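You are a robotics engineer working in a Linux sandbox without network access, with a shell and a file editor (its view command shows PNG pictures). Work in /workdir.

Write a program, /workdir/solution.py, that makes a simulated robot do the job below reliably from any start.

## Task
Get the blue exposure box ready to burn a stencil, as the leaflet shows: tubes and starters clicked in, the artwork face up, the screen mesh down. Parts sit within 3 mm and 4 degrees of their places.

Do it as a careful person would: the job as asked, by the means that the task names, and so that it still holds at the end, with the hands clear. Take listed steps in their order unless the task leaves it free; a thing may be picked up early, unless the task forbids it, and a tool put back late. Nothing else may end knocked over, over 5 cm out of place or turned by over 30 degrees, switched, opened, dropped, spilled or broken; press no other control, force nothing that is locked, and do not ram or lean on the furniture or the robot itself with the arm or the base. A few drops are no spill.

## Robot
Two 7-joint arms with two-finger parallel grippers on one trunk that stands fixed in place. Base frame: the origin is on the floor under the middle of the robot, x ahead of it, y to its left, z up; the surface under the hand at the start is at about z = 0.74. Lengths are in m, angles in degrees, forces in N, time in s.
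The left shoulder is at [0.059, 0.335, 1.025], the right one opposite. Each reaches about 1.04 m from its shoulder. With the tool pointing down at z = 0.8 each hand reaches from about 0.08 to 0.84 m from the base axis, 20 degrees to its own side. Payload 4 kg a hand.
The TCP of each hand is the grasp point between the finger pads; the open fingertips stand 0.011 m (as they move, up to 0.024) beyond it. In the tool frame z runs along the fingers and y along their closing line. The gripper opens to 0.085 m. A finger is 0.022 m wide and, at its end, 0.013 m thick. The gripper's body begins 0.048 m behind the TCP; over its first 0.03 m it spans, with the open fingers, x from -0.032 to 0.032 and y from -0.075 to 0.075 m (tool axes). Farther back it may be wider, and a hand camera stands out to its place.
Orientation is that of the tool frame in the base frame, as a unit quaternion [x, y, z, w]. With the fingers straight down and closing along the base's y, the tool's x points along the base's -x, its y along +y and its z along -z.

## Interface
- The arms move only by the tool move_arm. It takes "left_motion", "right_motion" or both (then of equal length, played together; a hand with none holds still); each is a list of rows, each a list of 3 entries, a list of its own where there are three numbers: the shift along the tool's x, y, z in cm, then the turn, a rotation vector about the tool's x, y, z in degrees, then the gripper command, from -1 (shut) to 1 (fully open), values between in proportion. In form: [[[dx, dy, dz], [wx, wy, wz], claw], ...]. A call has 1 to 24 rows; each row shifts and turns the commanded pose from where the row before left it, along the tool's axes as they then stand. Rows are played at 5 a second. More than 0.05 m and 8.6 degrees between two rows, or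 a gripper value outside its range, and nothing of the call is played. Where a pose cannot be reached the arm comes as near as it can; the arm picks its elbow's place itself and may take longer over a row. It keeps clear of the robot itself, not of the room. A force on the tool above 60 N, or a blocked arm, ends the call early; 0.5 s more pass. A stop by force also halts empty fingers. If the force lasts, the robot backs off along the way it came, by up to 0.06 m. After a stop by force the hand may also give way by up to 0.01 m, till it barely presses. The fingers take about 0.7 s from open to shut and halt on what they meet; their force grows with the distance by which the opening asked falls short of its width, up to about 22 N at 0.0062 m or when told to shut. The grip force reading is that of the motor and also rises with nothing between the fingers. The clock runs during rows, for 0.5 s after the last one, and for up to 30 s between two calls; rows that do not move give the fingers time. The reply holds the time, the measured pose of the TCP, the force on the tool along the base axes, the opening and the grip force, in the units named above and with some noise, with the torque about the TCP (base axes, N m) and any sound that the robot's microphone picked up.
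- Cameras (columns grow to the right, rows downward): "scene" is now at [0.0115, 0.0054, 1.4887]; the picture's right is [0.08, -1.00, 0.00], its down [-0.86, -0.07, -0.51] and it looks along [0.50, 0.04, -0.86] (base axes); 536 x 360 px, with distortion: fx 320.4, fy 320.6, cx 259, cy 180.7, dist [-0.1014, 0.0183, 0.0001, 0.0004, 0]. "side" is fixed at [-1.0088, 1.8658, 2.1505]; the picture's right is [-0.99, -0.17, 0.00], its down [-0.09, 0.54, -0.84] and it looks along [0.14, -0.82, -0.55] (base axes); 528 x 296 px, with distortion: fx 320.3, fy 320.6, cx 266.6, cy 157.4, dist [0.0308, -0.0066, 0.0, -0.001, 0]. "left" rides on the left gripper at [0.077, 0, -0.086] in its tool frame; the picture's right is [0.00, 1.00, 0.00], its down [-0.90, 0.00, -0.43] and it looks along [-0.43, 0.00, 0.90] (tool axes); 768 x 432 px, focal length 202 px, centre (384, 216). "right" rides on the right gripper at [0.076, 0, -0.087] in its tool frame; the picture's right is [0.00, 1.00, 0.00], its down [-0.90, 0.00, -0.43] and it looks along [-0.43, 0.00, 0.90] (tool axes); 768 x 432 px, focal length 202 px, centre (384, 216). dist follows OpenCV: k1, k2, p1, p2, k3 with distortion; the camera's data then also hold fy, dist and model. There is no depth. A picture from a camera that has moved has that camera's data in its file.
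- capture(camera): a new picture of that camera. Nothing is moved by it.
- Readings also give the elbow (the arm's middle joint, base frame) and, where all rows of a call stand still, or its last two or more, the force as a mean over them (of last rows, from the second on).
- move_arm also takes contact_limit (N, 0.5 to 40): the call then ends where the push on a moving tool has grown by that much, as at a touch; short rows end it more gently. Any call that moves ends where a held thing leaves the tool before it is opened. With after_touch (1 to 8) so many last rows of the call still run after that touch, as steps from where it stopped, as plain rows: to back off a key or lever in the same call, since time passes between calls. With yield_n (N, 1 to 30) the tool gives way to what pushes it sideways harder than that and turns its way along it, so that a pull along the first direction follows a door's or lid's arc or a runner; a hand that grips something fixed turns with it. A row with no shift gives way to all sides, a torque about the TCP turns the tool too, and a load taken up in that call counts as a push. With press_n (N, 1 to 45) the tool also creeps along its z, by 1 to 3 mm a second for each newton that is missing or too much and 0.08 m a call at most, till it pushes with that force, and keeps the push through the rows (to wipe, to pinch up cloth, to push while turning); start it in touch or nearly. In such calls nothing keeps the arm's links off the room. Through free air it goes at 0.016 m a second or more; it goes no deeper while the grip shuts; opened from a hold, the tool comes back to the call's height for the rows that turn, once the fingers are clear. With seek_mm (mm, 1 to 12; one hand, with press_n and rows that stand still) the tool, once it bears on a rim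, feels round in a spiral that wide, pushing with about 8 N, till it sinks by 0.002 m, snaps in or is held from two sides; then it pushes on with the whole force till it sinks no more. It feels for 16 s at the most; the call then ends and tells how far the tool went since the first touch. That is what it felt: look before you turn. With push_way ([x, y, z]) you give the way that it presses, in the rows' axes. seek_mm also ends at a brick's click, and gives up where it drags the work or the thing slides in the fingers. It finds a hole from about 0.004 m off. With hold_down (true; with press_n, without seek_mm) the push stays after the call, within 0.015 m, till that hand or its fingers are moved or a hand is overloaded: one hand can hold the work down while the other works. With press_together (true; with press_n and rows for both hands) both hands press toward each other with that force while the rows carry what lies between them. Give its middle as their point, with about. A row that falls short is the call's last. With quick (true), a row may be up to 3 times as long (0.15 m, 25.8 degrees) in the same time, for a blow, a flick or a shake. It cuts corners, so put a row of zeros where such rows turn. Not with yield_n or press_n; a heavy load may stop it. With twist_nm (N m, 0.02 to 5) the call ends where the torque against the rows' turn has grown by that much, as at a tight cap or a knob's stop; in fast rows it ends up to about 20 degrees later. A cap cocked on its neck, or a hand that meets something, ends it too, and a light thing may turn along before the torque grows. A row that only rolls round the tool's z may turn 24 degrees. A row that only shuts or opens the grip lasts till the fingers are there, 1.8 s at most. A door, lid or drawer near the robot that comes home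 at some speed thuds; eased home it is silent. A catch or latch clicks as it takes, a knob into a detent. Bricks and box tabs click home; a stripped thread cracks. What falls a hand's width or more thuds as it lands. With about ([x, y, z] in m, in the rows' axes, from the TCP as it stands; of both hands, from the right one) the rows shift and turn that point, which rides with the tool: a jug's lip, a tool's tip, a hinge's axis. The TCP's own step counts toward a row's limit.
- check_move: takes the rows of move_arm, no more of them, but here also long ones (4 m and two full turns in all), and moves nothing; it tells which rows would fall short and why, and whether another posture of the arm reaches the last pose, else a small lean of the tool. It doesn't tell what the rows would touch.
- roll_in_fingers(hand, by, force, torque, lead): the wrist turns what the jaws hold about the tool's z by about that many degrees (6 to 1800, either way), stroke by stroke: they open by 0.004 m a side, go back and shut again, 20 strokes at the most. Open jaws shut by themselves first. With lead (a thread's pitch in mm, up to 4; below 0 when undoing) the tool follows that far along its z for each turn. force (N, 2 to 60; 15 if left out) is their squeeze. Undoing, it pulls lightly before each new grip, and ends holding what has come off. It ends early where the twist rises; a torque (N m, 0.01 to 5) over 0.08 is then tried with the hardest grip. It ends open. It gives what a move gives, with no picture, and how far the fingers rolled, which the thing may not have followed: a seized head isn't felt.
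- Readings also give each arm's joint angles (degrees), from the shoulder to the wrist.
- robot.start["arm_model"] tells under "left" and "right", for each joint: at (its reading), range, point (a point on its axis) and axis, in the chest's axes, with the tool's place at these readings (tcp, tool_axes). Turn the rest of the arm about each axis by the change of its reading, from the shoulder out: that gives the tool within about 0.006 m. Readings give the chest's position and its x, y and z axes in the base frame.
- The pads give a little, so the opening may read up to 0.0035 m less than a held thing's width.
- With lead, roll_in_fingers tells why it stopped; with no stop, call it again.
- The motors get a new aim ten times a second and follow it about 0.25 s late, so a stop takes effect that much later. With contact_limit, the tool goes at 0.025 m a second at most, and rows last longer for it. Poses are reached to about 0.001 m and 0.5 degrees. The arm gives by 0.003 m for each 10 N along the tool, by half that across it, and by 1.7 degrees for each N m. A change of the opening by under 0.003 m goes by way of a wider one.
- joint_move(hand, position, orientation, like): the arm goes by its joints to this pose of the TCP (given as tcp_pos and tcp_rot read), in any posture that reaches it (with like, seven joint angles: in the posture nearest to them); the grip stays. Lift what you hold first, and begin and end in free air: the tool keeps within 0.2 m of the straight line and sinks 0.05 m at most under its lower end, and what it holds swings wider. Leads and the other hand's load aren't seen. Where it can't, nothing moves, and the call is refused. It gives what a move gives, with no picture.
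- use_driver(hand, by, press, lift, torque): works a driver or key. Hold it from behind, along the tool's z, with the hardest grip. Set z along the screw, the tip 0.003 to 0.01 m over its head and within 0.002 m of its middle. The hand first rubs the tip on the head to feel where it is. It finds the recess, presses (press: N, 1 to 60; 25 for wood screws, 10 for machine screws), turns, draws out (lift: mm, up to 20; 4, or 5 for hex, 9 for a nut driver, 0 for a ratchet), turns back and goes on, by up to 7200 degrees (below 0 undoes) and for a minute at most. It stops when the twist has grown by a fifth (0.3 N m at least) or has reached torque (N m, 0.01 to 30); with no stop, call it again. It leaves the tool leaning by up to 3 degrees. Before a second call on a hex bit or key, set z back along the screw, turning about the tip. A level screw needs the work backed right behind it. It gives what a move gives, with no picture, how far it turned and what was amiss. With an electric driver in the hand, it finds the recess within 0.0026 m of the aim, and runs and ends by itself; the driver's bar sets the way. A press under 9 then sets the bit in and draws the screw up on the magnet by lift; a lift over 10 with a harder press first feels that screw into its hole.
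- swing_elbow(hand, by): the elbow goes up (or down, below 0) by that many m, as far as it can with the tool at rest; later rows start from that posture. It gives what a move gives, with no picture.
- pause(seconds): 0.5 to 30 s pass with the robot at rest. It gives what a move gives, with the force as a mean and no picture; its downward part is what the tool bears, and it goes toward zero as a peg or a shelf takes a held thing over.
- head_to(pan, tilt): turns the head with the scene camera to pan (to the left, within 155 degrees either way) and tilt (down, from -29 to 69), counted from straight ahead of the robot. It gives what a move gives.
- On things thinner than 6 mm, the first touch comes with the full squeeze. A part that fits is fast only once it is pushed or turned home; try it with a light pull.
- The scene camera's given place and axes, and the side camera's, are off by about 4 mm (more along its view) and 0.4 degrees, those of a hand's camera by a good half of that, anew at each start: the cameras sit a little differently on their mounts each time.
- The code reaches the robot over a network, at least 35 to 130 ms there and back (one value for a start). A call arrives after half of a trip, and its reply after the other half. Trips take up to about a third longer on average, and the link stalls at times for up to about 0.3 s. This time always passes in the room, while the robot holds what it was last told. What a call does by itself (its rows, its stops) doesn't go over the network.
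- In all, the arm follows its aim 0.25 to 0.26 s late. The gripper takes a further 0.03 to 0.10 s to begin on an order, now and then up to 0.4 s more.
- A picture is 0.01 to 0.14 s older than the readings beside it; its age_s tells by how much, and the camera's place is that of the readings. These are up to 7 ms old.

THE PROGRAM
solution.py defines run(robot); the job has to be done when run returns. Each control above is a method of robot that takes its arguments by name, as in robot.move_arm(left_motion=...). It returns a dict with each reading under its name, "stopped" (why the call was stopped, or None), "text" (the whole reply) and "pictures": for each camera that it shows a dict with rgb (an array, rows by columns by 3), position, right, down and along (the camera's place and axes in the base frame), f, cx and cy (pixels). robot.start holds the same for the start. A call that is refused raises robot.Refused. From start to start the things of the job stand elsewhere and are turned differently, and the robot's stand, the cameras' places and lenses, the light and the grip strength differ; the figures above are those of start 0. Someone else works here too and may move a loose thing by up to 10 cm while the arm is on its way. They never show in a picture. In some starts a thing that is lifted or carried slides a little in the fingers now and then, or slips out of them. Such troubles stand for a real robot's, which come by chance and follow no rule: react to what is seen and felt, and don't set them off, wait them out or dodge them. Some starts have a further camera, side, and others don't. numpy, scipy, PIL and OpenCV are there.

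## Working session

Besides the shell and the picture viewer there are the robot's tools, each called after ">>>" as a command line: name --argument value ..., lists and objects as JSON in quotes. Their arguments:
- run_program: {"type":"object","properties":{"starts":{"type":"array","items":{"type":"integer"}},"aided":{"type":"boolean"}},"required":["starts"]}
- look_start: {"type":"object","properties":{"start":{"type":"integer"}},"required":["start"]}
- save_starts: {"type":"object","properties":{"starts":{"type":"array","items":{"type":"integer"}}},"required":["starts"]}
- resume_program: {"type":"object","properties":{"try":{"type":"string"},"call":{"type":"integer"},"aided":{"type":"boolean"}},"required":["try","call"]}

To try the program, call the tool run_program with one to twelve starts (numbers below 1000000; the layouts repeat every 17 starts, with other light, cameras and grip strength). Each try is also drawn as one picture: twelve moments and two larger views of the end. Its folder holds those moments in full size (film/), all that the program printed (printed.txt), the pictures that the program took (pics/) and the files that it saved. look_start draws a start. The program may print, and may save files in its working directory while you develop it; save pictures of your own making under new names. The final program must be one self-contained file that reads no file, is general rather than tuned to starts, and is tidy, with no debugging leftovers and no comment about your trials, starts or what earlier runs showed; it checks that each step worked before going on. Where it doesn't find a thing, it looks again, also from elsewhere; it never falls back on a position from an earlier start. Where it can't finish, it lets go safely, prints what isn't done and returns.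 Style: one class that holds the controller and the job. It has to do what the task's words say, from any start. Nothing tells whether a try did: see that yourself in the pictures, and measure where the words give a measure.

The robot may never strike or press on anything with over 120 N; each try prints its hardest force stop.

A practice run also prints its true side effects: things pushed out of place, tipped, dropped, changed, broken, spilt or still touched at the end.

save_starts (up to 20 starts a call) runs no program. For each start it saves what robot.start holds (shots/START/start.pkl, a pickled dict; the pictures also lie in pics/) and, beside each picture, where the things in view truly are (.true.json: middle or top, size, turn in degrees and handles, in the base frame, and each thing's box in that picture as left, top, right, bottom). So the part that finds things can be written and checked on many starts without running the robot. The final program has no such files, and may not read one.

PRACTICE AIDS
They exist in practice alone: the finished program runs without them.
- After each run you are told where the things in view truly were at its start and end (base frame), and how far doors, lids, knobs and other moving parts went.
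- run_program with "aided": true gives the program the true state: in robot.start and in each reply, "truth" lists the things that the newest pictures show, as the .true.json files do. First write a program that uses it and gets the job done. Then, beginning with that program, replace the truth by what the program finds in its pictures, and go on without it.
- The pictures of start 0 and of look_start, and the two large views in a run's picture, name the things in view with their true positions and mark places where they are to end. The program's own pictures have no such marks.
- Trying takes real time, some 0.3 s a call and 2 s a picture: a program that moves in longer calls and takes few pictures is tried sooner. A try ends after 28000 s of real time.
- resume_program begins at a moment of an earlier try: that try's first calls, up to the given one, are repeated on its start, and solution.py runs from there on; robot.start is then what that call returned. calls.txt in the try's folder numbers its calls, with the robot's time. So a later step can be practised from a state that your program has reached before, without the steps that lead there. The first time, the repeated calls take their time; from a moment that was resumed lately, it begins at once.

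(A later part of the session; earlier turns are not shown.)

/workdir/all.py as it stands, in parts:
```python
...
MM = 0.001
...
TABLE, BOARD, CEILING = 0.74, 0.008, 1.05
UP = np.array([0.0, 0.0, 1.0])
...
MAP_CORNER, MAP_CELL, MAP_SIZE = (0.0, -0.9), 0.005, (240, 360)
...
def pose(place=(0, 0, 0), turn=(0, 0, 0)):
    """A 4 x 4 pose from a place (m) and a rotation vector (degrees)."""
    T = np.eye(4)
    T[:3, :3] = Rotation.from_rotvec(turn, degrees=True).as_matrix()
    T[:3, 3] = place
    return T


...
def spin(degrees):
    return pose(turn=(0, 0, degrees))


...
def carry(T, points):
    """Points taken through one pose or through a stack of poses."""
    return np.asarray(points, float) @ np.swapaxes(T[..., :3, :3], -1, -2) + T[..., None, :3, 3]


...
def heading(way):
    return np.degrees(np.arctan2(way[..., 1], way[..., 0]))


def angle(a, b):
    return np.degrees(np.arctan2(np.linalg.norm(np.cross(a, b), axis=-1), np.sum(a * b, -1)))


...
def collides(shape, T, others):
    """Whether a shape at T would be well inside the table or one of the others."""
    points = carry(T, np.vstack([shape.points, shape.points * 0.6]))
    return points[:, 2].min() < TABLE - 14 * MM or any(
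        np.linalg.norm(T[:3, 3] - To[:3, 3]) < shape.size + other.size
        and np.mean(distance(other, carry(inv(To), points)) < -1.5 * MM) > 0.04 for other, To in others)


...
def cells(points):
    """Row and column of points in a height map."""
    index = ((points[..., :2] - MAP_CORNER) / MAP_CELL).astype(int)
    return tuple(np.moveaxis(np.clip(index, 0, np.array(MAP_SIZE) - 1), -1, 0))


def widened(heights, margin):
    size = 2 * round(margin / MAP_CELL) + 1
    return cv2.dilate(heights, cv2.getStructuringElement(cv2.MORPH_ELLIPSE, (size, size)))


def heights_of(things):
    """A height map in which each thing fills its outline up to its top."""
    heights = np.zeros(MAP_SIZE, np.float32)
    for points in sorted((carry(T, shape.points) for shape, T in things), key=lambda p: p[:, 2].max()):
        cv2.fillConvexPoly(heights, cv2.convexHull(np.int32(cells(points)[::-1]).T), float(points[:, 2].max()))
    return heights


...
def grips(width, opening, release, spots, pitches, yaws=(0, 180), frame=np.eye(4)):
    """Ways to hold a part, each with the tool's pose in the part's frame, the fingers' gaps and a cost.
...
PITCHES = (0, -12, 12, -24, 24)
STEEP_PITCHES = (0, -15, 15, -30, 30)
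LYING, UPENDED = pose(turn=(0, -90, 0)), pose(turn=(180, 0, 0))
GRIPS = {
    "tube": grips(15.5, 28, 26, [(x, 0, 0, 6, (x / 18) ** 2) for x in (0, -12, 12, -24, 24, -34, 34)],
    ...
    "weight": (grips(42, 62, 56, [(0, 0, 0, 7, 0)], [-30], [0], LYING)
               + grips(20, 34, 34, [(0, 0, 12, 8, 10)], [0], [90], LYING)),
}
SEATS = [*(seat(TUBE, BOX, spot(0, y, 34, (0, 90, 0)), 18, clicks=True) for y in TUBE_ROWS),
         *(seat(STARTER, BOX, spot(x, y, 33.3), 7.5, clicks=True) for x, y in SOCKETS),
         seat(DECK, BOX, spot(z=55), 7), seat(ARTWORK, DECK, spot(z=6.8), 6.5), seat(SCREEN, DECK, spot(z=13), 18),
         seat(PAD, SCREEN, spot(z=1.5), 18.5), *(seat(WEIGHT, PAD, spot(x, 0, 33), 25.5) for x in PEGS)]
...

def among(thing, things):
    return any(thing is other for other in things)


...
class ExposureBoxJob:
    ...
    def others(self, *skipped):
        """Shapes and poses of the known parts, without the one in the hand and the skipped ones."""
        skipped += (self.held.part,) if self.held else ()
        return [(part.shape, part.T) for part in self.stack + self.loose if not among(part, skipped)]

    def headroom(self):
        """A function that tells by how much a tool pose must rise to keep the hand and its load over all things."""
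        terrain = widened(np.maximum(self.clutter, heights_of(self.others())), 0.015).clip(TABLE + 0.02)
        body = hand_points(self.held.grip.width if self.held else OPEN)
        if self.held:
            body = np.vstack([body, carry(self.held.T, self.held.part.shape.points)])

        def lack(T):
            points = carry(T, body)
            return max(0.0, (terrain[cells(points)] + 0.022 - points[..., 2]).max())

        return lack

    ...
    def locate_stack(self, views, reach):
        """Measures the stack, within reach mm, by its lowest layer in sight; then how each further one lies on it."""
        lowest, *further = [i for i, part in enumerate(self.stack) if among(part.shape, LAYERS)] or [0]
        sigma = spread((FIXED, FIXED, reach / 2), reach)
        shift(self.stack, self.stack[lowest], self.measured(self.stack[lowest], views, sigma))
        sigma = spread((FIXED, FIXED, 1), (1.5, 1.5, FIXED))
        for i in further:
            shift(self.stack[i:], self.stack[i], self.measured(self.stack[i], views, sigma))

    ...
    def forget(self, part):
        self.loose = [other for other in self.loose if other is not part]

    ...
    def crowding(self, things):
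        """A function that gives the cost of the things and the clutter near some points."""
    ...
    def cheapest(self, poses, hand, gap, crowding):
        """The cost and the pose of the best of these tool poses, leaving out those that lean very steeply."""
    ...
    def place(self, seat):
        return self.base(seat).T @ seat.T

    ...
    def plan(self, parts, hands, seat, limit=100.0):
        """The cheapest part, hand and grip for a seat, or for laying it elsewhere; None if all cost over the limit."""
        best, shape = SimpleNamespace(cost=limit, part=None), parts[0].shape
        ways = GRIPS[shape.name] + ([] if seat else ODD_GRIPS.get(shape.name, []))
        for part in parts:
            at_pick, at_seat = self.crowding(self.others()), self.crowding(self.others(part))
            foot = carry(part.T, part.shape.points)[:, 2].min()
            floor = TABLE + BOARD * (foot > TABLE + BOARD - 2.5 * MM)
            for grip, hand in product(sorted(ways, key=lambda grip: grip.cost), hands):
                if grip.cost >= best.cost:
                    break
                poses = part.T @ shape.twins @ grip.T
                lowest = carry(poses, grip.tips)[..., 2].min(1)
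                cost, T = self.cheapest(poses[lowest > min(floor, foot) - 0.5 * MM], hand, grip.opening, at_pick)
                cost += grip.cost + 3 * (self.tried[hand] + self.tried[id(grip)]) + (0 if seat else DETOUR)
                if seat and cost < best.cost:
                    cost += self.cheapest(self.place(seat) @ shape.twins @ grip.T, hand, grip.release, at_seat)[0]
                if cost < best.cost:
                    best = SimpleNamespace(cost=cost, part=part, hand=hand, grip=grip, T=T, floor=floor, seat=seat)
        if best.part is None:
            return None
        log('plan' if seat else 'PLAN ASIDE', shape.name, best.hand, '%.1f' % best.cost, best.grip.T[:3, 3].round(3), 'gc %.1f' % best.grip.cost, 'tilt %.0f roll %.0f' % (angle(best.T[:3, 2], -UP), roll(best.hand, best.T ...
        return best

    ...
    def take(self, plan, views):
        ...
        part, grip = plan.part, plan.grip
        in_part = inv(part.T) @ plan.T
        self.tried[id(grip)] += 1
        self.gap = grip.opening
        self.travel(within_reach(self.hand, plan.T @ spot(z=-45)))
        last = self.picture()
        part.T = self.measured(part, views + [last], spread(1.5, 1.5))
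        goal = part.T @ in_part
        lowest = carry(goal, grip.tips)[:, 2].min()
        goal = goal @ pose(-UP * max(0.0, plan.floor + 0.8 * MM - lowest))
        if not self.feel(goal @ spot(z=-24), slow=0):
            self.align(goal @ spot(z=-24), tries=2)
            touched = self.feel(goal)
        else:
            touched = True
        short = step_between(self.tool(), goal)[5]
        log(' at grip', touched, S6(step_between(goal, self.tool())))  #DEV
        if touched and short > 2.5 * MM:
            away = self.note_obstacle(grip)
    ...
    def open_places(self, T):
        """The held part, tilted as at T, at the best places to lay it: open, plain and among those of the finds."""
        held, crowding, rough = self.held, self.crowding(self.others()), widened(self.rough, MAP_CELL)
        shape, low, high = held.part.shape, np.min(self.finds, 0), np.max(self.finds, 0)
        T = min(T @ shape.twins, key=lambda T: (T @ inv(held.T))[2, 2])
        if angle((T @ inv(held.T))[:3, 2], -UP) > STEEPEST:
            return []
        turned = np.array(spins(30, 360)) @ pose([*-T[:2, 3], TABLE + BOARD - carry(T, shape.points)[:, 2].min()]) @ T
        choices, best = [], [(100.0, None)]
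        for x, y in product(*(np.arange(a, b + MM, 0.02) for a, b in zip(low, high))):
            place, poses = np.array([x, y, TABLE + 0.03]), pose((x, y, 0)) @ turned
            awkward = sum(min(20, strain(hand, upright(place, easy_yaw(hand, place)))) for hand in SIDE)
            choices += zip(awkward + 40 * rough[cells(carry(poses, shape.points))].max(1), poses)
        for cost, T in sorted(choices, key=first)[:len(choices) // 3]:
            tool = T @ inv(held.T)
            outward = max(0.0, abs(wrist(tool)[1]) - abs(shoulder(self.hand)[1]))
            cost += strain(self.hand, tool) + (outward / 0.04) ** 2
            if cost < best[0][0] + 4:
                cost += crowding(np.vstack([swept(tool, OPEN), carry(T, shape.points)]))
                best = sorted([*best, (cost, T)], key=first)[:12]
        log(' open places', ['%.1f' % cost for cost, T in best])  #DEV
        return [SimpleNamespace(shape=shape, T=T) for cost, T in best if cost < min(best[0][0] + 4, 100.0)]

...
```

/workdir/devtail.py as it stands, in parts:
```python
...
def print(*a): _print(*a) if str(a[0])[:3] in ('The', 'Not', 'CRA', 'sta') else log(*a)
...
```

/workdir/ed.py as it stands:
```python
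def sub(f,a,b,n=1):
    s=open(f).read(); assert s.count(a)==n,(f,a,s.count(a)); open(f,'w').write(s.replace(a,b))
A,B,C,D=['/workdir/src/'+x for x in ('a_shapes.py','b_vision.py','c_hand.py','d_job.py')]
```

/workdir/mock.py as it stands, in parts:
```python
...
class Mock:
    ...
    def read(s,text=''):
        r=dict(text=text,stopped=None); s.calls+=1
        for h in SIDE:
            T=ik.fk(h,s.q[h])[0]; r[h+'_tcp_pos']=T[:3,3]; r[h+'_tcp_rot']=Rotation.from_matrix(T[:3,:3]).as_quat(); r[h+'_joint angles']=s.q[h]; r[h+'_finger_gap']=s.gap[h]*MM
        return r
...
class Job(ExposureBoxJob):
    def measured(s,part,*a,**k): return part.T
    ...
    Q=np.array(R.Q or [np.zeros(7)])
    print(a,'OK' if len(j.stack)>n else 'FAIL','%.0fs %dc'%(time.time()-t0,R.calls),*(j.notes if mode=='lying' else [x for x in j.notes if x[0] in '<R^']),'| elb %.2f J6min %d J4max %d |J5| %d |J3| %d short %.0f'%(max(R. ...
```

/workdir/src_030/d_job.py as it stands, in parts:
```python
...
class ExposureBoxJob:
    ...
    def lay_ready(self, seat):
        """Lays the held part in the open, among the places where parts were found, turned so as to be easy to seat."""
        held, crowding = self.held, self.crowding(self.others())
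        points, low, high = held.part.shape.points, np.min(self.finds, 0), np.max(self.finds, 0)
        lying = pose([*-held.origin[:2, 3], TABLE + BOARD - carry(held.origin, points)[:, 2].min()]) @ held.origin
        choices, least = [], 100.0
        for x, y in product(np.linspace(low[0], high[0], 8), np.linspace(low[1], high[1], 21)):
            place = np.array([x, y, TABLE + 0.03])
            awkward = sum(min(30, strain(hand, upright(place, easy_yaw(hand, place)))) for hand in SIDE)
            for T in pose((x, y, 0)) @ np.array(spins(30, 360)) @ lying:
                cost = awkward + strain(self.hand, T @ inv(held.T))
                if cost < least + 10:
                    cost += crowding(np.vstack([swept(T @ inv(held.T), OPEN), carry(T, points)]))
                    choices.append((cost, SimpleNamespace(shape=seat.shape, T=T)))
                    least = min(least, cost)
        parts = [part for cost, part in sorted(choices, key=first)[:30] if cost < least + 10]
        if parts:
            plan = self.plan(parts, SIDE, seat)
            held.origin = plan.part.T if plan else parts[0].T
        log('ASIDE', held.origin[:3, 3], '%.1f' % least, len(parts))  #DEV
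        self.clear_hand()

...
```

View /workdir/v/a.png

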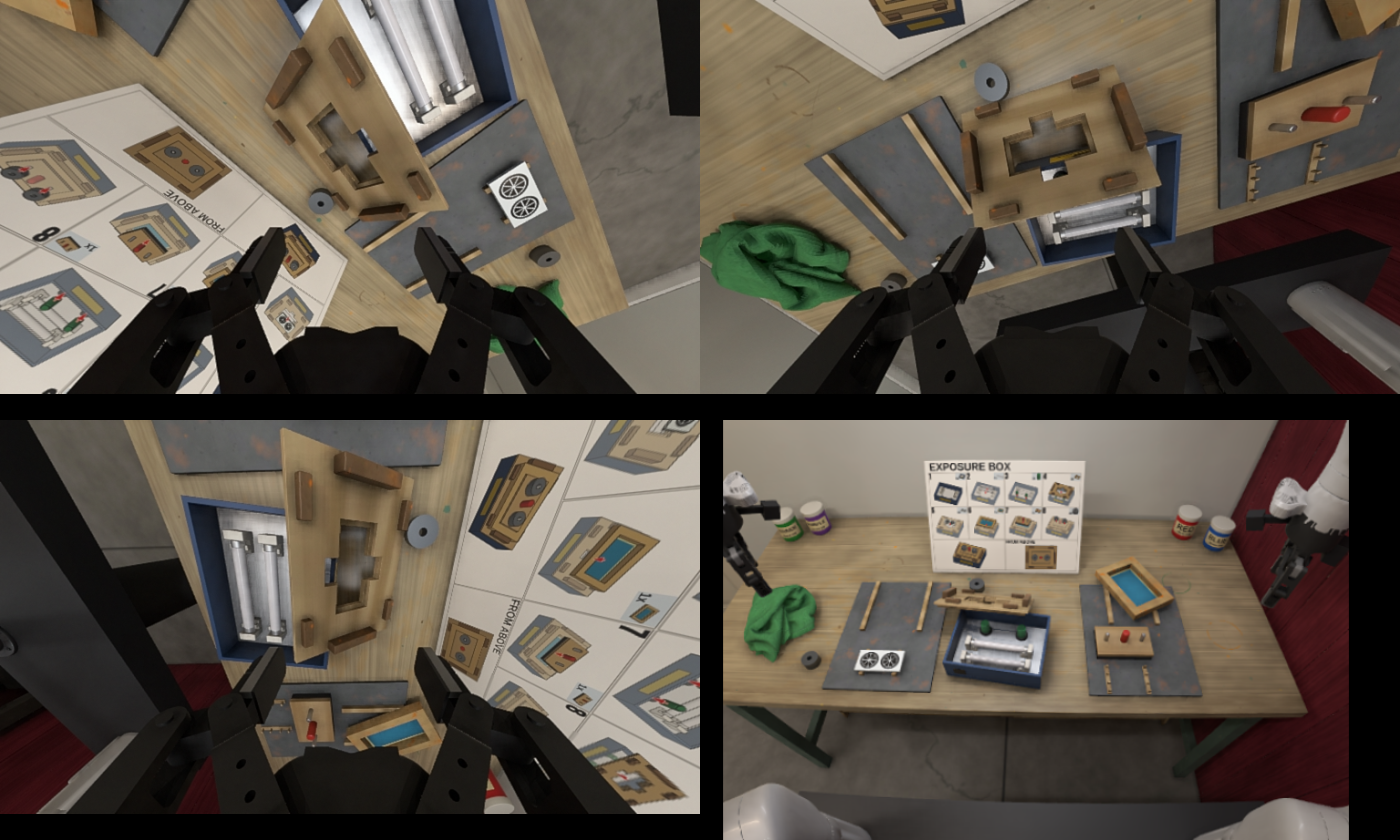

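```bash
cd /workdir
python - <<'E'
s=open('mock.py').read()
s=s.replace("    sb=None\n","""    if mode=='propped':
        k=(4,6,5,7,4,6)[a%6]; n=k+1
        for st in SEATS[:k]:
            p=[q for q in j.loose if q.shape is st.shape][0]; j.forget(p); p.T=j.place(st); j.stack.append(p)
        p=[q for q in j.loose if q.shape is SEATS[k].shape][0]; sh=p.shape; top=0.062 if k==4 else 0.068; foot={4:0.006}.get(k,0)
        for _ in range(3000):
            side=g.integers(4); half=(0.11,0.085)[side%2]; F=K[0].T@spin(90*side)@pose([half,g.uniform(-0.05,0.05),top])
            L=pose([g.uniform(0.005,0.06),0,-foot],[0,0,90*g.integers(2)+g.normal(0,12)])
            for t in range(0,75):
                T=F@pose(turn=(0,t,0))@L
                if carry(T,sh.points)[:,2].min()<TABLE+0.004: break
            if t<62 and carry(L,sh.points)[:,0].min()<-0.003 and T[0,3]>0.25 and not collides(sh,T,j.others(p)): break
        else: print(a,'none'); continue
        p.T=T; j.notes.append('%s %s t%d dir%.0f ax%.0f'%(sh.name,T[:2,3],t,heading(T[:3,2]),angle(T[:3,0],UP)-90))
    sb=None
""")
s=s.replace("j.notes if mode=='lying'","j.notes if mode!='normal'")
open('mock.py','w').write(s)
E
(python mock.py propped $(seq 0 17) > m1.txt & python mock.py propped $(seq 18 35) > m2.txt; wait); cat m1.txt m2.txt | sed 's/|.*//; s/\(<[a-z]* couldn.t be[a-z ]*> \)\{2,\}/<nogrip> /' | cut -c1-130
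```

```text
0 OK 5s 23c deck [0.56 0.04] t38 dir1 ax-1 l12/t39 
1 OK 6s 23c screen [ 0.52 -0.03] t41 dir-105 ax10 l18/t39 
2 OK 5s 27c artwork [0.46 0.06] t36 dir-146 ax31 l11/t36 
3 OK 7s 25c pad [0.52 0.14] t33 dir15 ax33 l5/t21 
4 OK 5s 25c deck [ 0.51 -0.09] t23 dir-120 ax-3 r9/t23 
5 OK 6s 25c screen [0.46 0.2 ] t39 dir79 ax-3 l13/t39 
6 OK 5s 26c deck [ 0.44 -0.01] t32 dir-149 ax1 l37/t34 
7 OK 5s 23c screen [0.57 0.16] t30 dir97 ax6 l11/t30 
8 OK 4s 28c artwork [0.44 0.1 ] t53 dir161 ax53 r24/t43 
9 OK 4s 27c pad [0.4  0.11] t48 dir172 ax-6 l10/t33 
10 OK 3s 23c deck [0.6  0.11] t25 dir55 ax-1 l8/t25 
11 OK 5s 23c screen [ 0.56 -0.21] t29 dir-96 ax29 r10/t17 
12 OK 4s 23c deck [0.51 0.07] t25 dir19 ax25 r9/t13 
13 OK 5s 24c screen [0.6  0.02] t33 dir-95 ax-1 l13/t33 
14 OK 4s 25c artwork [0.5  0.06] t39 dir172 ax22 r21/t39 
15 OK 4s 27c pad [0.6  0.06] t56 dir-78 ax9 r13/t47 
16 OK 4s 25c deck [0.73 0.13] t31 dir73 ax-6 l10/t30 
17 OK 5s 26c screen [ 0.44 -0.08] t32 dir-88 ax8 r12/t32 
18 OK 6s 24c deck [0.51 0.17] t24 dir75 ax23 l8/t24 
19 OK 6s 23c screen [0.47 0.19] t34 dir124 ax33 l12/t10 
20 OK 4s 21c artwork [0.34 0.26] t46 dir105 ax46 l19/t36 
21 OK 6s 26c pad [0.48 0.1 ] t40 dir148 ax-13 r9/t22 
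22 OK 5s 35c deck [0.38 0.11] t28 dir169 ax28 l13/t16 
23 OK 5s 23c screen [0.46 0.12] t36 dir121 ax16 l13/t32 
24 FAIL 1s 3c deck [0.76 0.09] t27 dir6 ax1 ROLL <deck couldn't be gri> ROLL <deck couldn't be gri> ROLL <deck couldn't be gri> 
25 OK 5s 21c screen [0.47 0.2 ] t30 dir161 ax27 l13/t20 
26 OK 5s 26c artwork [ 0.53 -0.07] t40 dir-98 ax39 r13/t40 
27 OK 5s 23c pad [ 0.48 -0.09] t40 dir-124 ax38 r7/t16 
28 OK 4s 24c deck [0.55 0.08] t25 dir85 ax3 l9/t25 
29 OK 6s 28c screen [0.37 0.1 ] t31 dir108 ax31 l11/t19 
30 OK 4s 23c deck [0.69 0.14] t30 dir-5 ax30 ROLL l54/t6 
31 FAIL 2s 3c screen [ 0.78 -0.04] t32 dir-9 ax6 ROLL <screen couldn't be g> ROLL <screen couldn't be g> ROLL <screen couldn't be 
32 OK 4s 26c artwork [0.58 0.05] t49 dir-78 ax49 r20/t39 
33 OK 5s 24c pad [0.56 0.06] t30 dir164 ax30 l5/t19 
34 OK 4s 21c deck [0.43 0.18] t26 dir91 ax26 l9/t14 
35 OK 6s 28c screen [0.35 0.12] t25 dir164 ax25 r11/t13 
```

```bash
cd /workdir; cat > e19.py <<'E'
from ed import *
sub(C,"""               + grips(20, 34, 34, [(0, 0, 12, 8, 10)], [0], [90], LYING)),
""","""               + grips(20, 34, 34, [(0, 0, 12, 8, 10)], [0], [90], LYING)),
    "deck": grips(12.5, 32, 32, [(98.2, 0, 22, 7, 0)], (*STEEP_PITCHES, -45, 45), (90, 270)),
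    "screen": grips(22, 42, 34, [(79, 0, 10, 6, 0)], (*STEEP_PITCHES, -45, 45), (90, 270)),
""")
E
python e19.py; sed -i 's/side=g.integers(4); half/side=g.integers(4) if a<100 else int(np.argmax([(K[0].T@spin(90*i))[0,0] for i in range(4)])); half/' mock.py
(python mock.py propped 24 31 30 6 $(seq 100 113) > m1.txt & python mock.py propped $(seq 114 131) > m2.txt; wait); cat m1.txt m2.txt | sed 's/J6min.*//; s/\(ROLL <[a-z]* couldn.t be[a-z ]*> \)\{2,\}/<nogrip> /' | cut -c1-150
```

```text
Still running in the background as job /tmp/bash_jobs.1000/837761bdc794 (pid 7268).
```

```bash
cd /workdir; cat m1.txt m2.txt | sed 's/J6min.*//; s/\(ROLL <[a-z]* couldn.t be[a-z ]*> \)\{2,\}/<nogrip> /' | cut -c1-150
```

```text
24 FAIL 311s 289c deck [0.76 0.09] t27 dir6 ax1 ^l35/t3 @[0.41 0.04] u1 t30 r0.78 ^r31/t0 @[0.41 0.04] u1 t0 r0.78 ^l34/t0 @[0.41 0.04] u1 t0 r0.78 ^r
31 OK 27s 57c screen [ 0.78 -0.04] t32 dir-9 ax6 ^r36/t15 @[ 0.4  -0.04] u1 t45 r0.72 l9/t0 | elb 0.38 
30 OK 5s 23c deck [0.69 0.14] t30 dir-5 ax30 ROLL l54/t6 | elb 0.38 
6 FAIL 111s 338c deck [ 0.44 -0.01] t32 dir-149 ax1 ^l33/t17 @[ 0.34 -0.06] u1 t15 r0.60 ^r32/t0 @[ 0.34 -0.06] u1 t0 r0.60 ^r35/t0 @[ 0.34 -0.08] u1 
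100 OK 4s 22c deck [0.68 0.21] t23 dir11 ax23 l8/t11 | elb 0.38 
101 FAIL 1s 3c screen [0.8  0.04] t31 dir-18 ax30 <nogrip> | elb 0.38 
114 OK 5s 23c deck [0.51 0.05] t26 dir19 ax26 r10/t15 | elb 0.38 
115 OK 4s 23c screen [0.72 0.16] t28 dir-5 ax27 l15/t6 | elb 0.38 
116 FAIL 1s 3c artwork [ 0.79 -0.03] t35 dir-9 ax32 <nogrip> | elb 0.38 
117 FAIL 1s 3c pad [0.66 0.21] t46 dir11 ax43 <nogrip> | elb 0.38 
118 FAIL 167s 293c deck [0.83 0.03] t19 dir-19 ax17 ^r41/t41 @[0.47 0.05] u1 t45 r0.65 ^l31/t0 @[0.47 0.13] u1 t0 r0.61 ^l34/t0 @[0.45 0.09] u1 t0 r0.
119 OK 4s 23c screen [0.59 0.11] t34 dir1 ax1 l13/t36 | elb 0.38 
120 OK 4s 26c deck [0.63 0.08] t33 dir-15 ax5 r16/t37 | elb 0.38 
121 OK 5s 23c screen [0.65 0.18] t32 dir34 ax31 l11/t20 | elb 0.38 
122 OK 4s 24c artwork [0.49 0.19] t47 dir15 ax47 l13/t47 | elb 0.38 
123 OK 5s 26c pad [ 0.68 -0.04] t32 dir-31 ax32 r7/t17 | elb 0.38 
124 OK 5s 23c deck [0.59 0.06] t23 dir-11 ax5 l8/t23 | elb 0.38 
125 OK 6s 25c screen [0.61 0.12] t31 dir31 ax31 l10/t19 | elb 0.38 
126 FAIL 292s 299c deck [0.79 0.01] t20 dir6 ax-9 ^l39/t29 @[0.41 0.06] u1 t45 r0.79 ^r31/t0 @[0.41 0.04] u1 t0 r0.78 ^l34/t0 @[0.41 0.04] u1 t0 r0.78
127 OK 31s 48c screen [0.67 0.03] t35 dir-19 ax34 ^r37/t42 @[0.35 0.02] u1 t30 r0.58 l9/t0 | elb 0.38 
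128 OK 4s 26c artwork [0.61 0.02] t43 dir-8 ax43 r45/t14 | elb 0.38 
129 FAIL 1s 3c pad [ 0.63 -0.  ] t59 dir-34 ax59 <nogrip> | elb 0.38 
```

```bash
cd /workdir; kill -- -$(cat /tmp/bash_jobs.1000/837761bdc794/pid); cat > e20.py <<'E'
from ed import *
sub(C,"""    "deck": grips(12.5, 32, 32, [(98.2, 0, 22, 7, 0)], (*STEEP_PITCHES, -45, 45), (90, 270)),
    "screen": grips(22, 42, 34, [(79, 0, 10, 6, 0)], (*STEEP_PITCHES, -45, 45), (90, 270)),
""","""    "deck": (grips(12.5, 32, 32, [(98.2, 0, 22, 7, 5)], STEEP_PITCHES + SLANTS, (90, 270))
             + grips(39, 58, 50, [(0, 65.5, 9.5, 9, 5)], SLANTS)),
    "artwork": grips(56, 74, 63, [(0, 0, 3, 9, 10)], SLANTS),
    "screen": (grips(22, 42, 34, [(79, 0, 10, 6, 5)], STEEP_PITCHES + SLANTS, (90, 270))
               + grips(22, 42, 34, [(0, 54, 10, 8, 5)], SLANTS)),
    "pad": grips(17.2, 40, 30, [(0, 0, 40, 14, 5)], SLANTS, range(0, 180, 20)),
""")
sub(C,"""STEEP_PITCHES = (0, -15, 15, -30, 30)
""","""STEEP_PITCHES = (0, -15, 15, -30, 30)
SLANTS = (-45, 45)
""")
sub(D,"""        held, crowding, rough = self.held, self.crowding(self.others()), widened(self.rough, MAP_CELL)
        shape, low, high = held.part.shape, np.min(self.finds, 0), np.max(self.finds, 0)
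""","""        held, crowding = self.held, self.crowding(self.others())
        shape, low, high = held.part.shape, np.min(self.finds, 0), np.max(self.finds, 0)
        ground = widened(40 * self.rough * shape.round + 200 * self.heights(), MAP_CELL)
""")
sub(D,"""40 * rough[cells(carry(poses, shape.points))].max(1), poses)
        for cost, T in sorted(choices, key=first)[:len(choices) // 3]:
""","""ground[cells(carry(poses, shape.points))].max(1), poses)
        for cost, T in sorted(choices, key=first)[:len(choices) // 3]:
""")
sub(D,"""    def headroom(self):
""","""    def heights(self):
        return np.maximum(self.clutter, heights_of(self.others()))

    def headroom(self):
""")
sub(D,"widened(np.maximum(self.clutter, heights_of(self.others())), 0.015)","widened(self.heights(), 0.015)")
E
python e20.py; (timeout 500 python mock.py propped 24 6 101 117 126 31 > m1.txt & timeout 500 python mock.py propped 116 118 127 129 30 128 > m2.txt; wait); cat m1.txt m2.txt | sed 's/J6min.*//; s/\(ROLL <[a-z]* couldn.t be[a-z ]*> \)\{2,\}/<nogrip> /' | cut -c1-170
```

```text
24 FAIL 115s 232c deck [0.76 0.09] t27 dir6 ax1 ^l40/t3 @[0.63 0.32] u1 t30 r0.67 ^l39/t0 @[0.63 0.32] u1 t0 r0.67 ^l42/t0 @[0.61 0.28] u1 t0 r0.69 ^l46/t15 @[0.61 0.28] 
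6 OK 6s 26c deck [ 0.44 -0.01] t32 dir-149 ax1 l37/t34 | elb 0.37 
101 FAIL 2s 3c screen [0.8  0.04] t31 dir-18 ax30 <nogrip> | elb 0.38 
117 OK 41s 44c pad [0.66 0.21] t46 dir11 ax43 ^l40/t1 @[ 0.63 -0.01] u1 t45 r0.76 l6/t0 | elb 0.38 
126 FAIL 120s 238c deck [0.79 0.01] t20 dir6 ax-9 ^l44/t29 @[0.63 0.32] u1 t45 r0.67 ^l39/t0 @[0.63 0.32] u1 t0 r0.67 ^l42/t0 @[0.61 0.28] u1 t0 r0.69 ^l46/t15 @[0.61 0.2
31 OK 27s 52c screen [ 0.78 -0.04] t32 dir-9 ax6 ^r41/t15 @[0.42 0.02] u1 t45 r0.79 l9/t0 | elb 0.38 
116 FAIL 1s 3c artwork [ 0.79 -0.03] t35 dir-9 ax32 <nogrip> | elb 0.38 
118 FAIL 180s 274c deck [0.83 0.03] t19 dir-19 ax17 ^r46/t41 @[0.43 0.01] u1 t45 r0.71 ^l36/t0 @[0.43 0.01] u1 t0 r0.70 ^r39/t0 @[0.43 0.01] u1 t0 r0.70 ^l40/t15 @[0.43 0
127 OK 31s 48c screen [0.67 0.03] t35 dir-19 ax34 ^r42/t42 @[ 0.37 -0.02] u1 t30 r0.62 l9/t0 | elb 0.38 
129 OK 18s 55c pad [ 0.63 -0.  ] t59 dir-34 ax59 ^r41/t22 @[ 0.31 -0.03] u1 t45 r0.61 l3/t0 | elb 0.38 
30 OK 5s 23c deck [0.69 0.14] t30 dir-5 ax30 ROLL l54/t6 | elb 0.38 
128 OK 15s 48c artwork [0.61 0.02] t43 dir-8 ax43 ^l44/t6 @[ 0.38 -0.15] u1 t45 r0.65 r14/t0 | elb 0.37 
```

```bash
cd /workdir; cat > e21.py <<'E'
from ed import *
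sub(D,"""            foot = carry(part.T, part.shape.points)[:, 2].min()
""","""            foot = lowest(part.shape, part.T)
""")
sub(D,"""                lowest = carry(poses, grip.tips)[..., 2].min(1)
                cost, T = self.cheapest(poses[lowest > min(floor, foot) - 0.5 * MM], hand, grip.opening, at_pick)
""","""                tips = carry(poses, grip.tips)[..., 2].min(1)
                cost, T = self.cheapest(poses[tips > min(floor, foot) - 0.5 * MM], hand, grip.opening, at_pick)
""")
sub(D,"""        lowest = carry(goal, grip.tips)[:, 2].min()
        goal = goal @ pose(-UP * max(0.0, plan.floor + 0.8 * MM - lowest))
""","""        goal = goal @ pose(-UP * max(0.0, plan.floor + 0.8 * MM - carry(goal, grip.tips)[:, 2].min()))
""")
sub(D,"TABLE + BOARD - carry(T, shape.points)[:, 2].min()]) @ T","TABLE + BOARD - lowest(shape, T)]) @ T")
sub(D,"""def among(thing""","""def lowest(shape, T):
    return min(carry(T, shape.points)[:, 2].min(), T[2, 3])


def among(thing""")
sub(D,"""        lowest, *further = [i for""","""        bottom, *further = [i for""")
sub(D,"self.stack[lowest], self.measured(self.stack[lowest], views, sigma)","self.stack[bottom], self.measured(self.stack[bottom], views, sigma)")
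E
python e21.py; grep -n "lowest" src/*.py | cut -c1-140; (timeout 500 python mock.py propped 24 126 > m1.txt & timeout 500 python mock.py propped 118 > m2.txt; wait); cat m1.txt m2.txt | sed 's/J6min.*//; s/\(ROLL <[a-z]* couldn.t be[a-z ]*> \)\{2,\}/<nogrip> /' | cut -c1-170
```

```text
src/d_job.py:24:def lowest(shape, T):
src/d_job.py:296:        """Measures the stack, within reach mm, by its lowest layer in sight; then how each further one lies on it."""
src/d_job.py:459:            foot = lowest(part.shape, part.T)
src/d_job.py:575:        turned = np.array(spins(30, 360)) @ pose([*-T[:2, 3], TABLE + BOARD - lowest(shape, T)]) @ T
24 OK 12s 42c deck [0.76 0.09] t27 dir6 ax1 ^l40/t3 @[0.63 0.28] u1 t30 r0.69 l10/t0 | elb 0.41 
126 OK 11s 44c deck [0.79 0.01] t20 dir6 ax-9 ^l44/t29 @[0.63 0.32] u1 t45 r0.67 l10/t0 | elb 0.45 
118 OK 15s 50c deck [0.83 0.03] t19 dir-19 ax17 ^r46/t41 @[0.43 0.01] u1 t45 r0.71 l7/t0 | elb 0.39 
```

```bash
cd /workdir && ls && wc -l src/*.py && diff -r src src_033 | head -300
```

```text
all.py
base.py
body.py
build.py
chk.py
col.py
collect.py
dev.py
devtail.py
drop.py
drop2.py
e1.py
e10.py
e11.py
e12.py
e13.py
e14.py
e15.py
e16.py
e17.py
e18.py
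e19.py
e2.py
e20.py
e21.py
e3.py
e4.py
e5.py
e6.py
e7.py
e8.py
e9.py
ed.py
ends.py
extra.py
final_030.py
final_034.py
fitlib.py
g1.py
geo.py
he0.pkl
ik.py
lay.py
lg.sh
lint.py
m1.txt
m2.txt
meas.py
mkres.py
mock.py
o1.txt
o2.txt
old
par.sh
pics
prof.py
q1.py
q10.py
q11.py
q12.py
q13.py
q14.py
q15.py
q16.py
q17.py
q18.py
q19.py
q2.py
q20.py
q21.py
q22.py
q23.py
q24.py
q3.py
q4.py
q5.py
q6.py
q7.py
q8.py
q9.py
res.py
runs
shots
solution.py
src
src_016
src_024
src_027
src_028
src_030
src_033
start0
summ.sh
sw.py
t1.py
t10.py
t11.py
t12.py
t13.py
t2.py
t3.py
t4.py
t40.py
t41.py
t42.py
t43.py
t5.py
t6.py
t7.py
t8.py
t9.py
v
x1.py
  258 src/a_shapes.py
  430 src/b_vision.py
  235 src/c_hand.py
  819 src/d_job.py
 1742 total
diff -r src/c_hand.py src_033/c_hand.py
202d201
< SLANTS = (-45, 45)
225,230d223
<     "deck": (grips(12.5, 32, 32, [(98.2, 0, 22, 7, 5)], STEEP_PITCHES + SLANTS, (90, 270))
<              + grips(39, 58, 50, [(0, 65.5, 9.5, 9, 5)], SLANTS)),
<     "artwork": grips(56, 74, 63, [(0, 0, 3, 9, 10)], SLANTS),
<     "screen": (grips(22, 42, 34, [(79, 0, 10, 6, 5)], STEEP_PITCHES + SLANTS, (90, 270))
<                + grips(22, 42, 34, [(0, 54, 10, 8, 5)], SLANTS)),
<     "pad": grips(17.2, 40, 30, [(0, 0, 40, 14, 5)], SLANTS, range(0, 180, 20)),
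diff -r src/d_job.py src_033/d_job.py
24,27d23
< def lowest(shape, T):
<     return min(carry(T, shape.points)[:, 2].min(), T[2, 3])
< 
< 
145,147d140
<     def heights(self):
<         return np.maximum(self.clutter, heights_of(self.others()))
< 
150c143
<         terrain = widened(self.heights(), 0.015).clip(TABLE + 0.02)
---
>         terrain = widened(np.maximum(self.clutter, heights_of(self.others())), 0.015).clip(TABLE + 0.02)
297c290
<         bottom, *further = [i for i, part in enumerate(self.stack) if among(part.shape, LAYERS)] or [0]
---
>         lowest, *further = [i for i, part in enumerate(self.stack) if among(part.shape, LAYERS)] or [0]
299c292
<         shift(self.stack, self.stack[bottom], self.measured(self.stack[bottom], views, sigma))
---
>         shift(self.stack, self.stack[lowest], self.measured(self.stack[lowest], views, sigma))
459c452
<             foot = lowest(part.shape, part.T)
---
>             foot = carry(part.T, part.shape.points)[:, 2].min()
465,466c458,459
<                 tips = carry(poses, grip.tips)[..., 2].min(1)
<                 cost, T = self.cheapest(poses[tips > min(floor, foot) - 0.5 * MM], hand, grip.opening, at_pick)
---
>                 lowest = carry(poses, grip.tips)[..., 2].min(1)
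>                 cost, T = self.cheapest(poses[lowest > min(floor, foot) - 0.5 * MM], hand, grip.opening, at_pick)
539c532,533
<         goal = goal @ pose(-UP * max(0.0, plan.floor + 0.8 * MM - carry(goal, grip.tips)[:, 2].min()))
---
>         lowest = carry(goal, grip.tips)[:, 2].min()
>         goal = goal @ pose(-UP * max(0.0, plan.floor + 0.8 * MM - lowest))
569c563
<         held, crowding = self.held, self.crowding(self.others())
---
>         held, crowding, rough = self.held, self.crowding(self.others()), widened(self.rough, MAP_CELL)
571d564
<         ground = widened(40 * self.rough * shape.round + 200 * self.heights(), MAP_CELL)
575c568
<         turned = np.array(spins(30, 360)) @ pose([*-T[:2, 3], TABLE + BOARD - lowest(shape, T)]) @ T
---
>         turned = np.array(spins(30, 360)) @ pose([*-T[:2, 3], TABLE + BOARD - carry(T, shape.points)[:, 2].min()]) @ T
580c573
<             choices += zip(awkward + ground[cells(carry(poses, shape.points))].max(1), poses)
---
>             choices += zip(awkward + 40 * rough[cells(carry(poses, shape.points))].max(1), poses)
```

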